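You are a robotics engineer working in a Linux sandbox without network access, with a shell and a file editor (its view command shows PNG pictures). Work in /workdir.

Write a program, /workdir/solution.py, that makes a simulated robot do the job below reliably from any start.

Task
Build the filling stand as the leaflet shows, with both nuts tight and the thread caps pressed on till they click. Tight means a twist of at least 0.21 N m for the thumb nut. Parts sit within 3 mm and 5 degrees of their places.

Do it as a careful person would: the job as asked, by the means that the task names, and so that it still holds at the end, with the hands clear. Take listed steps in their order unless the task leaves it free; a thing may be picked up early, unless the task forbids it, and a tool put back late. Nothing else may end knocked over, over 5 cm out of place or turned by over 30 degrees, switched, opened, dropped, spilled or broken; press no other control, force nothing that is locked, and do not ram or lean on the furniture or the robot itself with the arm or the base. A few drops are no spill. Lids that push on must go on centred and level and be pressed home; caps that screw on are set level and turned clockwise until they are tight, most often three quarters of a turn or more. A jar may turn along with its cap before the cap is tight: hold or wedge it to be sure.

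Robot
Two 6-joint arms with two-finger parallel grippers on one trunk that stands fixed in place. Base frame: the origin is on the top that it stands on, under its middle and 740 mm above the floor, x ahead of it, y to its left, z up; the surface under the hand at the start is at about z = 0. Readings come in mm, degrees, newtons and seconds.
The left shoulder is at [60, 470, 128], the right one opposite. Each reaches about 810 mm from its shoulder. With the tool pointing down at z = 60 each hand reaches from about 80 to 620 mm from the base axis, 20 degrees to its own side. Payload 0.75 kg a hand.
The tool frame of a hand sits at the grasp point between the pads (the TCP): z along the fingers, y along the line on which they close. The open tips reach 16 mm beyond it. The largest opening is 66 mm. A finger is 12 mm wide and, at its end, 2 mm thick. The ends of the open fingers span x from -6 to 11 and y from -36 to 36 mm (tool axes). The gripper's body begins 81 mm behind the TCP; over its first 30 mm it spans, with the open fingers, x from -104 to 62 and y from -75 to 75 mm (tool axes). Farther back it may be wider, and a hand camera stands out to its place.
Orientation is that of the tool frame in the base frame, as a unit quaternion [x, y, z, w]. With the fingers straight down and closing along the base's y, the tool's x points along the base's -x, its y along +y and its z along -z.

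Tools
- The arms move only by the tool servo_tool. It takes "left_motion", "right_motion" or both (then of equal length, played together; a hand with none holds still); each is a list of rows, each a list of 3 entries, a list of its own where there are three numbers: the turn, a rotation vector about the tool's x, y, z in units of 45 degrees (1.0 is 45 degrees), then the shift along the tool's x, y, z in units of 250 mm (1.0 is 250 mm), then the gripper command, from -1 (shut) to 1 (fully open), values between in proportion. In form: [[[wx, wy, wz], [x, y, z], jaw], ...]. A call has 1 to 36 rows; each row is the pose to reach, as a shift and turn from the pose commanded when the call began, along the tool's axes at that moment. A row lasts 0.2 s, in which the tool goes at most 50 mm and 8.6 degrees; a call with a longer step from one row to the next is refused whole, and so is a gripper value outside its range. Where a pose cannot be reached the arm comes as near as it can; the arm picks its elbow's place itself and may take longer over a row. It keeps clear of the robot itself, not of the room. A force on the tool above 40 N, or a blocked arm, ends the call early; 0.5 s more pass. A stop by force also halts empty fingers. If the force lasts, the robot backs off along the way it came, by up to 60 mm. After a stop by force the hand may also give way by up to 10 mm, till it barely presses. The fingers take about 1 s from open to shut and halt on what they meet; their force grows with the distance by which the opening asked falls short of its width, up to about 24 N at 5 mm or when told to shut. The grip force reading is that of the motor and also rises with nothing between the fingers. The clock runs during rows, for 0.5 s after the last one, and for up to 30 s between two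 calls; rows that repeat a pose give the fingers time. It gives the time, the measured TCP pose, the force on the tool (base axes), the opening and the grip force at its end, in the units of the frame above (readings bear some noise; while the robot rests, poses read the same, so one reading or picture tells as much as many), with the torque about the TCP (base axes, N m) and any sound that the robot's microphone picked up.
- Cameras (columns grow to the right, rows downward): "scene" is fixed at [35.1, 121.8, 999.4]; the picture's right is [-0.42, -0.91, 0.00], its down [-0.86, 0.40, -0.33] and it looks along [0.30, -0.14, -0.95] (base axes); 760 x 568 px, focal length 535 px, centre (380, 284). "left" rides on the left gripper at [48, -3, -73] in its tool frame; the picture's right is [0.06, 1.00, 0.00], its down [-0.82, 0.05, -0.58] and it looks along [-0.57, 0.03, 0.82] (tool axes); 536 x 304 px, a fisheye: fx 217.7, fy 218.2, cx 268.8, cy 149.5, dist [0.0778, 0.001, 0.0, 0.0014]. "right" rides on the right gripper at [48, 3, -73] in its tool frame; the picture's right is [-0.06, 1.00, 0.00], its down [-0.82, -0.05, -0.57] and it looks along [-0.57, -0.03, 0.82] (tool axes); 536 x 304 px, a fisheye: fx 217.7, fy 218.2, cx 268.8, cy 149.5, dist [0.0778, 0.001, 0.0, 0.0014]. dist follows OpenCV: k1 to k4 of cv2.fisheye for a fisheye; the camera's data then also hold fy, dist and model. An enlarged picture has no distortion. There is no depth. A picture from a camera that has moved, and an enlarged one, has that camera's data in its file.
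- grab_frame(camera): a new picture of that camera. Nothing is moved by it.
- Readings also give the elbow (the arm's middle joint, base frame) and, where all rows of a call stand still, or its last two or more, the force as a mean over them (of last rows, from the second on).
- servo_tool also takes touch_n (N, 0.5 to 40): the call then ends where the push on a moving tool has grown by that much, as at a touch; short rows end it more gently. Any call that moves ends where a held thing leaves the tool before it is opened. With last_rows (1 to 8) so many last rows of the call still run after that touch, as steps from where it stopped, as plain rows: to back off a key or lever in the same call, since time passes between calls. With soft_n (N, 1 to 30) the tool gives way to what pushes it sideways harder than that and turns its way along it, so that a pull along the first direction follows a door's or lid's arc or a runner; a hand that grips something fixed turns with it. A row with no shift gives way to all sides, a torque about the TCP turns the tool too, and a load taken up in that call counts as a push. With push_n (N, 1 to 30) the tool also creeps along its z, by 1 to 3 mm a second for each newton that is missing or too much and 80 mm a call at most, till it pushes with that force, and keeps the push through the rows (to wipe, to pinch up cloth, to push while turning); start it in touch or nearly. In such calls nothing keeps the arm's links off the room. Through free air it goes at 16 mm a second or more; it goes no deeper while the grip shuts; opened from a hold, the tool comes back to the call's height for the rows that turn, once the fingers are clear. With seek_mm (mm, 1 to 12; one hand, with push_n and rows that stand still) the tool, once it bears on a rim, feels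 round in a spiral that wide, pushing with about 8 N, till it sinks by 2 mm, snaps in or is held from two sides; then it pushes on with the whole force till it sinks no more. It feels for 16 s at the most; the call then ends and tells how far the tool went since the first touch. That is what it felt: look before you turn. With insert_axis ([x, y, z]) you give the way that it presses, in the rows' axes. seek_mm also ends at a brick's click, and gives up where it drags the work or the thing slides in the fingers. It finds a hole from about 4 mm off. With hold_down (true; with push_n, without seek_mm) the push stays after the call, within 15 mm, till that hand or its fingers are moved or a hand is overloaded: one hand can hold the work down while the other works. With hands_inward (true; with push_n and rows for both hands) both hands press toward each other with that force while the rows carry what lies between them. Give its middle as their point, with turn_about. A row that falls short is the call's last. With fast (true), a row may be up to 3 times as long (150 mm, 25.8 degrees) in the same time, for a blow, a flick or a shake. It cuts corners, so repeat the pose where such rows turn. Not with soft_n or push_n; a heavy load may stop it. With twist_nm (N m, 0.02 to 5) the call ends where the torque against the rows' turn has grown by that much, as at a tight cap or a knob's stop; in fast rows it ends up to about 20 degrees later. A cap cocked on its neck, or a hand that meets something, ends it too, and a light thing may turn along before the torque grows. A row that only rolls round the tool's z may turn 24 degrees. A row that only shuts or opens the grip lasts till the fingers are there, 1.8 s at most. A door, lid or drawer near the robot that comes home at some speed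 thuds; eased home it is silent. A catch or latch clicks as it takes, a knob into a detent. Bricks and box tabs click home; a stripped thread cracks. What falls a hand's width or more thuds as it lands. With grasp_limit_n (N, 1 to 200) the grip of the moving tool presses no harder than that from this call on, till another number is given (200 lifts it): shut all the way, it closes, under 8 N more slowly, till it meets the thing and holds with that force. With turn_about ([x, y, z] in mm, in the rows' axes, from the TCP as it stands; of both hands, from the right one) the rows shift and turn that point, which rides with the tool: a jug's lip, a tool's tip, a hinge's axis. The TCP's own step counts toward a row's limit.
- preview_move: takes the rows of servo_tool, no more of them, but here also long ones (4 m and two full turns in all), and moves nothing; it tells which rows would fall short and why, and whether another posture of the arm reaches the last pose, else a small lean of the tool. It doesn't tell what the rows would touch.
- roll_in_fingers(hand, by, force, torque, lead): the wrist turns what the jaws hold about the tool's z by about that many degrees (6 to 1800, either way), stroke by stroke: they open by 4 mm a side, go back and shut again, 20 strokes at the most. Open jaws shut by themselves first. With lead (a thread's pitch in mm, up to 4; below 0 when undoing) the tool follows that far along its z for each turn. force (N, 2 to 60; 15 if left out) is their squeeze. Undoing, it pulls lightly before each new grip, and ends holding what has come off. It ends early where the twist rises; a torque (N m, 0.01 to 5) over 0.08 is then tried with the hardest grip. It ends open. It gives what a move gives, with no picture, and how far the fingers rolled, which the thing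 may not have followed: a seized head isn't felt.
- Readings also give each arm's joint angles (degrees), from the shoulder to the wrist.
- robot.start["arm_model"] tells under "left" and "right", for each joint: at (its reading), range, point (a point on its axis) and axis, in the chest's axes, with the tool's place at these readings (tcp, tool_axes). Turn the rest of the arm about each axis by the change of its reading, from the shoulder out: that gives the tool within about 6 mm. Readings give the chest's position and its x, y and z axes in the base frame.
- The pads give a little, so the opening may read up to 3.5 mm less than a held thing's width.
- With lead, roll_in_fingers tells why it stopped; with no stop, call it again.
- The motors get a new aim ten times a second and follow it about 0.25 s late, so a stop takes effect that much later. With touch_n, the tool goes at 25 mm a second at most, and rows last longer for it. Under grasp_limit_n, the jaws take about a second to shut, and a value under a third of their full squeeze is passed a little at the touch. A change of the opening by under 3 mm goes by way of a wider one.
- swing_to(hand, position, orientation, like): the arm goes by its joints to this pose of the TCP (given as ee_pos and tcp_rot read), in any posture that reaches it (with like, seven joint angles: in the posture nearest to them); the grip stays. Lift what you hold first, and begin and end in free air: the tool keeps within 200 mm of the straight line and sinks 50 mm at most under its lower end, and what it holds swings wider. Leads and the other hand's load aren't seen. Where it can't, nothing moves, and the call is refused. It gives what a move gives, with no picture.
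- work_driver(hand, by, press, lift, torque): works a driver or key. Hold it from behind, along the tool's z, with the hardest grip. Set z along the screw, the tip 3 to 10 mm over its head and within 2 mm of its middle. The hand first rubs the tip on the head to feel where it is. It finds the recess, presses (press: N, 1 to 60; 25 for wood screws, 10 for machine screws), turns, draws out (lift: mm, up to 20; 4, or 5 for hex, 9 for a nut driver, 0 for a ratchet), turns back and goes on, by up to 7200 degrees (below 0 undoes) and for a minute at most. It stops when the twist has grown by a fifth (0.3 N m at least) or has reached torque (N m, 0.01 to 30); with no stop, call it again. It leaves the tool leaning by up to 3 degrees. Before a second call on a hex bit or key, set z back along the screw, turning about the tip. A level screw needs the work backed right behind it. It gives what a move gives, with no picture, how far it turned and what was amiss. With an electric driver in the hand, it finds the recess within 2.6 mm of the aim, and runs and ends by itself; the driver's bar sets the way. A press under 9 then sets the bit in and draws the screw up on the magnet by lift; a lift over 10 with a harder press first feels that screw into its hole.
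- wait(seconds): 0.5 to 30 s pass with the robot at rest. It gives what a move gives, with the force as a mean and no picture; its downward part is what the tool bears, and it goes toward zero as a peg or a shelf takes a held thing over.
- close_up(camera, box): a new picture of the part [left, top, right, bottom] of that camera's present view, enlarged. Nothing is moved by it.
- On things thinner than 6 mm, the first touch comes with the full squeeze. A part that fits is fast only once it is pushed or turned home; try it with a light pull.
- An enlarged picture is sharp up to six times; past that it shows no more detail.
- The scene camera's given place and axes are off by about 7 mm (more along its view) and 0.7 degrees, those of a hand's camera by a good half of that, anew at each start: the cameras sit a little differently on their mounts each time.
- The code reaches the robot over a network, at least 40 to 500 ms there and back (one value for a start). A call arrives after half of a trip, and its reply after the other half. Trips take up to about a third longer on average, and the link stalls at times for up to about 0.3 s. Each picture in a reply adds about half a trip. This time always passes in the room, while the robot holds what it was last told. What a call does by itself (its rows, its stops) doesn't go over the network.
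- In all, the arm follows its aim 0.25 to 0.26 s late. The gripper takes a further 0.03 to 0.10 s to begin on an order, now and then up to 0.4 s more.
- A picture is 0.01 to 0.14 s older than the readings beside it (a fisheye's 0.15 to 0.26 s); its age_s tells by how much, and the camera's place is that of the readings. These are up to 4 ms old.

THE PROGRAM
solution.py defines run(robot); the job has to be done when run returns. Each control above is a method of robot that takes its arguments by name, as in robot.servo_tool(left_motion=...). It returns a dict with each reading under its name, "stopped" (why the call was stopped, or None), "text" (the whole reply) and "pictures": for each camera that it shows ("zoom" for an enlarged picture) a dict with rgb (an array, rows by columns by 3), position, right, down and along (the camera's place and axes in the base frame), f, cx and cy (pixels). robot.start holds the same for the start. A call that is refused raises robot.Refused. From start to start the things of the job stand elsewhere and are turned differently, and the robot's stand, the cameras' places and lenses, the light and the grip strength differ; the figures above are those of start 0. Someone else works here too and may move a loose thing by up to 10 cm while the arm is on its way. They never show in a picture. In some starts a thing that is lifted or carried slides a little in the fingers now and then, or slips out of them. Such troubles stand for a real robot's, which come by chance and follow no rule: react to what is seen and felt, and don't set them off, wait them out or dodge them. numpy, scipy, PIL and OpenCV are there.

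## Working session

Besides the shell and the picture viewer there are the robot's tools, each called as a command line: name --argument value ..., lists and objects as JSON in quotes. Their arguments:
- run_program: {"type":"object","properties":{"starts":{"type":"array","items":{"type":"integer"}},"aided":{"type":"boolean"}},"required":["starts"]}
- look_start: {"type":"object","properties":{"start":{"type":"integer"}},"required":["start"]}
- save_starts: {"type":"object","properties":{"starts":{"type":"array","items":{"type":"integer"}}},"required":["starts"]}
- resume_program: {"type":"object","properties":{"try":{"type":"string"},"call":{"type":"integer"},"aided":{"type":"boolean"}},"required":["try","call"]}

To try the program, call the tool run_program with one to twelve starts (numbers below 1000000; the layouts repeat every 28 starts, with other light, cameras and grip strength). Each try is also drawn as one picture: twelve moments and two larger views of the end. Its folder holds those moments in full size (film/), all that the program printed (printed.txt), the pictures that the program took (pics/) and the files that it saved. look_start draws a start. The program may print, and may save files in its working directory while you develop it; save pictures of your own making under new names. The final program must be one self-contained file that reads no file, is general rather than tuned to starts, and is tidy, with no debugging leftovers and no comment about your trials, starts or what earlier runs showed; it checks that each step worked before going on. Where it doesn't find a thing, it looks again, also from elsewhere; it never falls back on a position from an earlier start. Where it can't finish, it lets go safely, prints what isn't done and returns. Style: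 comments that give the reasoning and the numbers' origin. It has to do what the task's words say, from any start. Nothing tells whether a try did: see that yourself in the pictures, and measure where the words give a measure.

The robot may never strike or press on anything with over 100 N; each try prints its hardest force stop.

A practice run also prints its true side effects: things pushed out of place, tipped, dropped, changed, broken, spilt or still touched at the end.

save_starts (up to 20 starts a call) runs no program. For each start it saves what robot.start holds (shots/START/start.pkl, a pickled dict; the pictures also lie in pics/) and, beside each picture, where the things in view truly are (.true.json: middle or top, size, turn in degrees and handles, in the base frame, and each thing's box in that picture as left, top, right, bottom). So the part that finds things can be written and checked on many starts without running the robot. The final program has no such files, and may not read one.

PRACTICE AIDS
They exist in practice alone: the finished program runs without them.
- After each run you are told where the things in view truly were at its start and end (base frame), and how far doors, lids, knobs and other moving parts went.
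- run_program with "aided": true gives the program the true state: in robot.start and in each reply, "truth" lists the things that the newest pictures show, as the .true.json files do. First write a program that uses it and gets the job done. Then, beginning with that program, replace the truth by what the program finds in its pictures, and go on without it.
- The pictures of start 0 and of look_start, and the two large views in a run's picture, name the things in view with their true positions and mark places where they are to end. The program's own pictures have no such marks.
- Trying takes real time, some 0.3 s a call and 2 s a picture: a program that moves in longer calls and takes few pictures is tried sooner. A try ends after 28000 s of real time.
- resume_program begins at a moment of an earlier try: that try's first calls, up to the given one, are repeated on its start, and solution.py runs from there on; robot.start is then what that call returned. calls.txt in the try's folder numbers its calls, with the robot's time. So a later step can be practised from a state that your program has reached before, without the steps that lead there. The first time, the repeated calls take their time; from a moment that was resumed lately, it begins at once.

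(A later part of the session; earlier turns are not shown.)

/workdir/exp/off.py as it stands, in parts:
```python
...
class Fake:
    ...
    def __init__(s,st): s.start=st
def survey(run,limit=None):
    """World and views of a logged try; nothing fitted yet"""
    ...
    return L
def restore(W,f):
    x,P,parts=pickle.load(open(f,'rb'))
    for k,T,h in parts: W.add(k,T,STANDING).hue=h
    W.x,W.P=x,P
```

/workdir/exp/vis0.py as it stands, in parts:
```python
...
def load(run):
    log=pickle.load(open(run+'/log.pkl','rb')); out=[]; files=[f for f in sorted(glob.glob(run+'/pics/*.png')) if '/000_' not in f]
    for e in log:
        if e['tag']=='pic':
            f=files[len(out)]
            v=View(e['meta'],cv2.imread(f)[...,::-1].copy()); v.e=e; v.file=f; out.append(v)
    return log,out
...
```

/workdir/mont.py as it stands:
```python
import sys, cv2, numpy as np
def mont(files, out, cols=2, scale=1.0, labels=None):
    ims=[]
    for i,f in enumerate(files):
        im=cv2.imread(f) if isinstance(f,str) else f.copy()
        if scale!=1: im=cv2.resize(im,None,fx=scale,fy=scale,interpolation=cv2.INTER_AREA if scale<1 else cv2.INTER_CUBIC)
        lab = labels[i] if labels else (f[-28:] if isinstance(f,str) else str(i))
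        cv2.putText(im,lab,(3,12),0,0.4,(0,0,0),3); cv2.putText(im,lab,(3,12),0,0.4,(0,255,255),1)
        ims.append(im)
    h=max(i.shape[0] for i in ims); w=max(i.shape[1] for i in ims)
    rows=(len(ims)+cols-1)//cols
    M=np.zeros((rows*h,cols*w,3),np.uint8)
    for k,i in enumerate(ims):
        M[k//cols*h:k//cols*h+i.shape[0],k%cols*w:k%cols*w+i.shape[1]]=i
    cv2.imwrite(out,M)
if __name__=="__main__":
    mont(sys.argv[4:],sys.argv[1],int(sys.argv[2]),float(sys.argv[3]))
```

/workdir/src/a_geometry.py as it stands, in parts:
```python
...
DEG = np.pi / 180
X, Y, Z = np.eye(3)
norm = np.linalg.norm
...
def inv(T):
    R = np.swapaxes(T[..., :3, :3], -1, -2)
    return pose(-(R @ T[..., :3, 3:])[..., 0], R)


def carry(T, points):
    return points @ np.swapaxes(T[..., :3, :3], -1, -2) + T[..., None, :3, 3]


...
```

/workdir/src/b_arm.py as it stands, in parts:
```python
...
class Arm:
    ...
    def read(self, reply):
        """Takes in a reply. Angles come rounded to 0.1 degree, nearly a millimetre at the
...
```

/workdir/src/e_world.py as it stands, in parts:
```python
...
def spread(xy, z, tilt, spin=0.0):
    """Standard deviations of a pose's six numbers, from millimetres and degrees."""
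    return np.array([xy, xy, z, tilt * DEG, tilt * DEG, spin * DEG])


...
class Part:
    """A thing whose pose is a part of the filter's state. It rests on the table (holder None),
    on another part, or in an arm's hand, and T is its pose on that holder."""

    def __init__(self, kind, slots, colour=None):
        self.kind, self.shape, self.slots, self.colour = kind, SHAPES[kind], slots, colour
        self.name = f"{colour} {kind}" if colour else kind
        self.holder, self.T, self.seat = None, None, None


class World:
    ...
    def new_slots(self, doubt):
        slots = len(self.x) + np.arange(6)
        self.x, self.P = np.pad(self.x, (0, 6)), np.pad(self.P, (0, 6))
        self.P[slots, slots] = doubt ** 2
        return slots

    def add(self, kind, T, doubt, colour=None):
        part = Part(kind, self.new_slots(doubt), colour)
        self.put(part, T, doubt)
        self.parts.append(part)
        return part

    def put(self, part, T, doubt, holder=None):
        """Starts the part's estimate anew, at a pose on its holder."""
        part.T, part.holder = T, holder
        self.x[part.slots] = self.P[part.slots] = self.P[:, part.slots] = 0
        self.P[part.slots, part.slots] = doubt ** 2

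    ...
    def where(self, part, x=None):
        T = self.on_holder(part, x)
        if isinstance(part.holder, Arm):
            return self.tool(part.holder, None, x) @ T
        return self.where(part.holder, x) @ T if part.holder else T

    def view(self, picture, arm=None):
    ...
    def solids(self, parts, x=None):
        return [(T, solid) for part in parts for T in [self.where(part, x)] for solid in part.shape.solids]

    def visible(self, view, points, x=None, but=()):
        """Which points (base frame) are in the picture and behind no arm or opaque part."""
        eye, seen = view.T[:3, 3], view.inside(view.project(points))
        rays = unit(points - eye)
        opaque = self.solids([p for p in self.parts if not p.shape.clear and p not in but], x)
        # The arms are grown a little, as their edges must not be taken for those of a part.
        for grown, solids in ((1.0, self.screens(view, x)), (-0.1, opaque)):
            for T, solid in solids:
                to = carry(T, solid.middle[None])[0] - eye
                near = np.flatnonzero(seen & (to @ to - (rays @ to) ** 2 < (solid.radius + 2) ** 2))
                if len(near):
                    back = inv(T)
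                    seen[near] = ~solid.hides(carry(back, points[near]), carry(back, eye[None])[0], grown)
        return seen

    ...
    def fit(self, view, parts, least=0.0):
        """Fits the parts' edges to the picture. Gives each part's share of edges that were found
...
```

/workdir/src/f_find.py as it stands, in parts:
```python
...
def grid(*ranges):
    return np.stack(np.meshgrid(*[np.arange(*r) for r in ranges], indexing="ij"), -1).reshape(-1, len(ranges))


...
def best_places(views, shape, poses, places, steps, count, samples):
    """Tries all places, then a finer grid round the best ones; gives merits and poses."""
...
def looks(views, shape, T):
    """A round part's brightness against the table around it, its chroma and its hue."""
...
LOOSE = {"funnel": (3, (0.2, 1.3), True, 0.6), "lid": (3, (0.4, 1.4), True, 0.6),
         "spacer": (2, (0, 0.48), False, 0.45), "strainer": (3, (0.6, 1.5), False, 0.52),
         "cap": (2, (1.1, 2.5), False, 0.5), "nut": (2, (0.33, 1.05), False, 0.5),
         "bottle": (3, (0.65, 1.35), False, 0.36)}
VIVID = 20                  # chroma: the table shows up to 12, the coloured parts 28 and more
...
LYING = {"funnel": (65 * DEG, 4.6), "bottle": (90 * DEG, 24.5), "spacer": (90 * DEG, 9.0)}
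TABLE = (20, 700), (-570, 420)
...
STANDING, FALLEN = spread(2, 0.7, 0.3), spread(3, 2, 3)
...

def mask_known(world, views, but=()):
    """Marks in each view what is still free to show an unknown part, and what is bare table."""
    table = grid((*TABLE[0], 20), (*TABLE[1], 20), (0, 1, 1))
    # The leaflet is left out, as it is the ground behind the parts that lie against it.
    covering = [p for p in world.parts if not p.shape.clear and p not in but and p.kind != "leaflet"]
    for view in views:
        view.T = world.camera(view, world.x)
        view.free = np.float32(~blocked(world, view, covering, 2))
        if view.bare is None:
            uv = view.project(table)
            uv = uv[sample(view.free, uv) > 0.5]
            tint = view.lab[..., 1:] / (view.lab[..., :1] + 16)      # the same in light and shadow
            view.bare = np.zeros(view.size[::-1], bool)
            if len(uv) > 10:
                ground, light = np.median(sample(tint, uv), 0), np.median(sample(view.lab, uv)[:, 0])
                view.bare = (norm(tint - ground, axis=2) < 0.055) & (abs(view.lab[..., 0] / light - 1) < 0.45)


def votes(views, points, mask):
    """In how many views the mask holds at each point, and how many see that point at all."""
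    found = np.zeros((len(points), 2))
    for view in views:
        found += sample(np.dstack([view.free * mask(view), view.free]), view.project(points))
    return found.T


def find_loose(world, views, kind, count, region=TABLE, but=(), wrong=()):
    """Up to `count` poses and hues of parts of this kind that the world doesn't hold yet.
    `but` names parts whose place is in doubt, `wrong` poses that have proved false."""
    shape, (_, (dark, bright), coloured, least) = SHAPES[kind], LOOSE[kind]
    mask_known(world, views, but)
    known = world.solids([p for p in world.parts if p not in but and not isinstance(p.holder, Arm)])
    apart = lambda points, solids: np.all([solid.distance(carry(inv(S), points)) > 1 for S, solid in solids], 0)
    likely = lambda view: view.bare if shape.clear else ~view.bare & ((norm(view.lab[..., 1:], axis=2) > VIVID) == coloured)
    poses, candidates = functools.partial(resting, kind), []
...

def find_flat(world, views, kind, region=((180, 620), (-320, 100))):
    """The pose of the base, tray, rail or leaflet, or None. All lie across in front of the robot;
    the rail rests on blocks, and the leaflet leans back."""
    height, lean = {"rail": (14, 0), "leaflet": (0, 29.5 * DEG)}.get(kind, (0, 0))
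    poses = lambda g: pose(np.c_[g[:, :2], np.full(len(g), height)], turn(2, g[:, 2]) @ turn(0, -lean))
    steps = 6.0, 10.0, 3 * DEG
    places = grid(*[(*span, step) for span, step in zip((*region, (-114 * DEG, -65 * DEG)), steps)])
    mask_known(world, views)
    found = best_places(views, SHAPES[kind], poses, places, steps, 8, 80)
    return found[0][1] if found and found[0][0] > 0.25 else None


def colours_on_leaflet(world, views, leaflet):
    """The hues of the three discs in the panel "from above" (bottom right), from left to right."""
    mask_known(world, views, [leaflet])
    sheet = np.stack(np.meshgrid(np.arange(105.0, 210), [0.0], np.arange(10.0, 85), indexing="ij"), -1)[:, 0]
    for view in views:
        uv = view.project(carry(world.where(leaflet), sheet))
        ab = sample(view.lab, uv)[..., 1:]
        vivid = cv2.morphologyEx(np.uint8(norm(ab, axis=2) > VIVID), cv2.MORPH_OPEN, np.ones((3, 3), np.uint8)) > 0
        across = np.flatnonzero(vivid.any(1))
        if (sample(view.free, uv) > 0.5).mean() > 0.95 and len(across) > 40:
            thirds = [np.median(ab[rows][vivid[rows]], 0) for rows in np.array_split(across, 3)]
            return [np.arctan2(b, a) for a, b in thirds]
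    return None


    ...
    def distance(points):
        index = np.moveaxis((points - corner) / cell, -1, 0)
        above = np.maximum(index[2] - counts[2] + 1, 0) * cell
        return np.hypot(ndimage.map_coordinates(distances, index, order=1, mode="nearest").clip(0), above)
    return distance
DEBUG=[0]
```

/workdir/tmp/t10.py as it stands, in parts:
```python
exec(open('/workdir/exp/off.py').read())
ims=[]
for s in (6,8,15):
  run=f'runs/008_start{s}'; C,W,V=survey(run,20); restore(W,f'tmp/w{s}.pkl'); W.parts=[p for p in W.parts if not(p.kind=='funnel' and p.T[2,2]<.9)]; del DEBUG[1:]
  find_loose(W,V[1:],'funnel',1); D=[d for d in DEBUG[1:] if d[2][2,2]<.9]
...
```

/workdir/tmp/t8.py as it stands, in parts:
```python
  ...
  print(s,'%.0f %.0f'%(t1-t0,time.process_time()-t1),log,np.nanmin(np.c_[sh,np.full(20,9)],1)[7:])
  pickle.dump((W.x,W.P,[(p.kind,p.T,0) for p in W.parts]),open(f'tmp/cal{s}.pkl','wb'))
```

View /workdir/tmp/m.png

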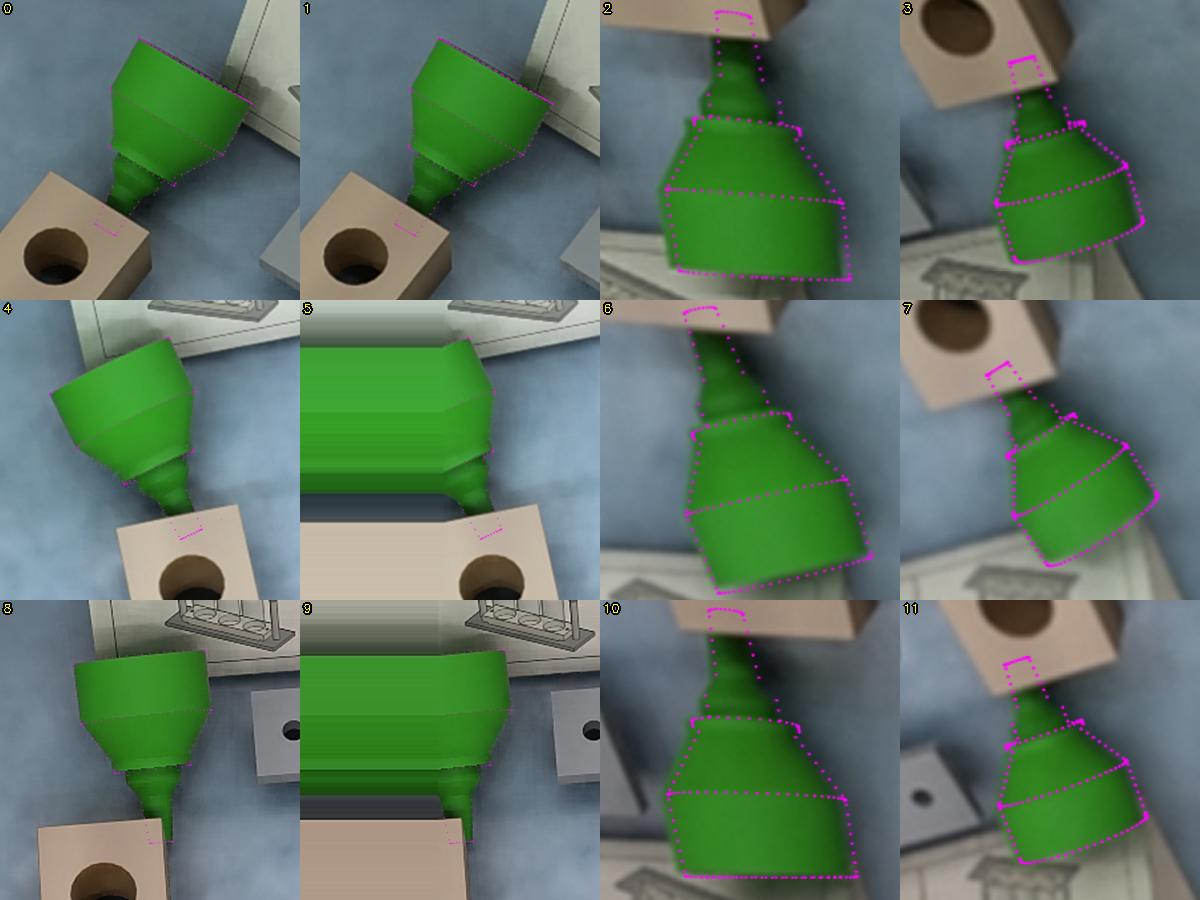

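```bash
cd /workdir; python3 - <<'E'
def sub(f,a,b):
    s=open(f).read(); assert a in s,(f,a); open(f,'w').write(s.replace(a,b,1))
f='src/f_find.py'
s=open(f).read(); a=s.index('def find_loose'); b=s.index('def find_flat')
s=s[:a]+'''def candidates(world, views, kind, region):
    """Poses and hues that look like a part of this kind: standing ones first, the best first."""
    shape, (_, (dark, bright), coloured, least) = SHAPES[kind], LOOSE[kind]
    likely = lambda view: view.bare if shape.clear else ~view.bare & ((norm(view.lab[..., 1:], axis=2) > VIVID) == coloured)
    poses = functools.partial(resting, kind)
    for steps in [(4.0, 4.0)] + [(7.0, 7.0, 15 * DEG)] * (kind in LYING):
        mask_known(world, views)
        places = grid(*[(*span, step) for span, step in zip((*region, (0, 2 * np.pi)), steps)])
        hearts = carry(poses(places), shape.heart[None])[:, 0]
        yes, seen = votes(views, hearts, likely)
        keep = np.flatnonzero(yes > 0.3 + 0.35 * seen)
        for merit, T in best_places(views, shape, poses, places[keep[world.vacant(hearts[keep])]], steps, 15, 32):
            brightness, chroma, hue = looks(views, shape, T)
            if (merit > (least if len(steps) == 2 else 0.35) and dark < brightness < bright and (chroma > VIVID) == coloured
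                    and world.vacant(carry(T, (shape.skin + shape.heart) / 2)).all()):
                yield T, hue


def try_pose(world, views, part, T, doubt, holder=None):
    """Fits a part that is not placed yet, from this pose on, in the pictures that show it largest.
    True poses show over half of their edges (a bottle 0.4), false ones a third at the most."""
    before = world.x.copy(), world.P.copy()
    world.put(part, T, doubt, holder)
    heart = carry(world.where(part), part.shape.heart[None])
    views = [view for view in views if world.visible(view, heart, but=[part])[0]]
    shares = np.array([world.fit(view, [part])[0] for view in sorted(views, key=lambda v: norm(v.T[:3, 3] - heart) / v.f)[:6]])
    if np.isfinite(shares).any() and np.nanmedian(shares) > (0.34 if part.shape.clear else 0.45):
        return True
    (world.x, world.P), part.T = before, None
    return False


def find_loose(world, views, kind, region=TABLE):
    """Places those parts of this kind that the world has lost or not found yet."""
    alike = [part for part in world.parts if part.kind == kind]
    for T, hue in candidates(world, views, kind, region) if any(part.T is None for part in alike) else ():
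        # Red and orange lie 20 degrees of hue apart.
        fitting = [part for part in alike if part.hue is not None and abs(hue - part.hue) < 10 * DEG]
        missing = [part for part in fitting or alike if part.T is None and (fitting or part.hue is None)]
        if missing and try_pose(world, views, missing[0], T, STANDING if T[2, 2] > 0.9 else FALLEN):
            if LOOSE[kind][2] and missing[0].hue is None:
                missing[0].hue = hue
            if all(part.T is not None for part in alike):
                return


'''+s[b:]
s=s.replace("DEBUG=[0]\n","").replace("def mask_known(world, views, but=()):","def mask_known(world, views):").replace('''[p for p in world.parts if not p.shape.clear and p not in but and p.kind != "leaflet"]''','''[p for p in world.placed() if not p.shape.clear and p.kind != "leaflet"]''').replace("mask_known(world, views, [leaflet])","mask_known(world, views)")
open(f,'w').write(s)
f='src/e_world.py'
sub(f,'''    def __init__(self, kind, slots, colour=None):
        self.kind, self.shape, self.slots, self.colour = kind, SHAPES[kind], slots, colour
        self.name = f"{colour} {kind}" if colour else kind
        self.holder, self.T, self.seat = None, None, None
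''','''    def __init__(self, kind, slots):
        self.kind, self.name, self.shape, self.slots = kind, kind, SHAPES[kind], slots
        self.holder = self.T = self.hue = None
''')
sub(f,"and T is its pose on that holder.","and T is its pose on that holder (None if lost).")
sub(f,'''    def add(self, kind, T, doubt, colour=None):
        part = Part(kind, self.new_slots(doubt), colour)
        self.put(part, T, doubt)
        self.parts.append(part)
        return part
''','''    def add(self, kind):
        self.parts.append(Part(kind, self.new_slots(np.zeros(6))))
        return self.parts[-1]

    def placed(self):
        """The parts whose place is known."""
        known = lambda part: part.T is not None and (not isinstance(part.holder, Part) or known(part.holder))
        return [part for part in self.parts if known(part)]
''')
sub(f,"[p for p in self.parts if not p.shape.clear and p not in but]","[p for p in self.placed() if not p.shape.clear and p not in but]")
sub(f,'''    def visible(self''','''    def vacant(self, points):
        """Which points lie in no known part."""
        return np.all([solid.distance(carry(inv(T), points)) > 1 for T, solid in self.solids(self.placed())], 0)

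    def visible(self''')
s=open('exp/off.py').read(); s=s[:s.index('def restore')]+'''def restore(W,f):
    x,P,parts=pickle.load(open(f,'rb'))
    for k,T,h in parts: p=W.add(k); p.T=T; p.hue=h or None
    W.x,W.P=x,P
'''
open('exp/off.py','w').write(s)
E
cat > tmp/t9.py <<'E'
exec(open('/workdir/exp/off.py').read())
_tp=try_pose
def try_pose(W,V,p,T,d,h=None):
    r=_tp(W,V,p,T,d,h)
    if not r or T[2,2]<.9: LOG.append('%s%s%s(%.0f,%.0f)'%('+' if r else '-',p.kind[:3],'~'*int(T[2,2]<.9),*carry(T,Z[None]*p.shape.height/2)[0,:2]))
    return r
for s in sys.argv[1:]:
  run='runs/008_start'+s; C,W,V=survey(run,20); restore(W,f'tmp/cal{s}.pkl'); t0=time.process_time(); LOG=[]
  T=find_flat(W,V[:1]+V[7:10],'leaflet',np.add.outer(W.parts[2].T[:2,3]+[70,0],[0,0])+[[-60,60],[-120,120]]); L=W.add('leaflet'); W.put(L,T,spread(3,1,1,1)); W.fit(V[0],[L])
  for kind in LOOSE:
    for i in range(LOOSE[kind][0]): W.add(kind)
    find_loose(W,V[1:],kind)
  print(s,len(W.placed()),LOG,'t%.0f'%(time.process_time()-t0),np.array([p.hue for p in W.parts if p.hue])/DEG,np.array(colours_on_leaflet(W,V[1:],L) or 0)/DEG)
  pickle.dump((W.x,W.P,[(p.kind,p.T,p.hue) for p in W.parts]),open(f'tmp/w{s}.pkl','wb'))
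E
export OMP_NUM_THREADS=1 OPENBLAS_NUM_THREADS=1
(python3 tmp/t9.py 0 1 2 3 4 6 > tmp/o1.txt 2>&1 &  python3 tmp/t9.py 7 8 11 12 15 18 > tmp/o2.txt 2>&1; wait); cat tmp/o1.txt tmp/o2.txt
```

```text
0 22 [] t19 [ 51.26  30.73 136.11  28.75  53.52 138.18] [ 52.58 136.45  31.8 ]
1 22 [] t18 [ 32.1  136.41  50.62  31.6  136.66  60.71] [ 53.72 137.28  31.03]
2 22 [] t21 [ 29.18 137.6   54.46  24.14  57.98 136.82] [ 52.08 136.97  30.64]
3 22 [] t16 [ 30.76 135.17  49.76  31.64  54.72 135.22] [ 51.89 136.17  31.89]
4 22 [] t17 [ 52.16  30.08 135.88 136.14  54.33  32.93] [ 51.39 135.6   32.54]
6 22 ['-fun~(554,62)', '+fun~(515,53)'] t25 [ 50.77  27.53 135.77  55.32 136.67  34.28] [ 53.84 136.91  31.78]
7 22 [] t16 [138.83  28.68  47.97  26.16  53.89 137.12] [ 52.44 136.39  31.94]
8 22 ['-fun~(550,121)', '-fun~(545,109)', '+fun~(505,109)'] t23 [ 29.23  52.79 136.7   31.85  55.62 136.86] [ 54.1  137.59  30.89]
11 22 [] t20 [ 30.21  53.05 135.93  55.14  30.85 136.28] [ 54.13 137.15  31.44]
12 22 [] t18 [ 46.77 136.47  26.63  27.81  51.98 135.66] [ 51.7  135.93  32.29]
15 22 ['+fun~(515,83)', '+bot~(256,-295)'] t32 [ 47.14  30.46 135.45  52.78  30.93 135.51] [ 51.79 136.2   31.65]
18 22 [] t20 [ 52.68 136.87  33.28 136.47  55.27  30.8 ] [ 52.98 137.    31.34]
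```

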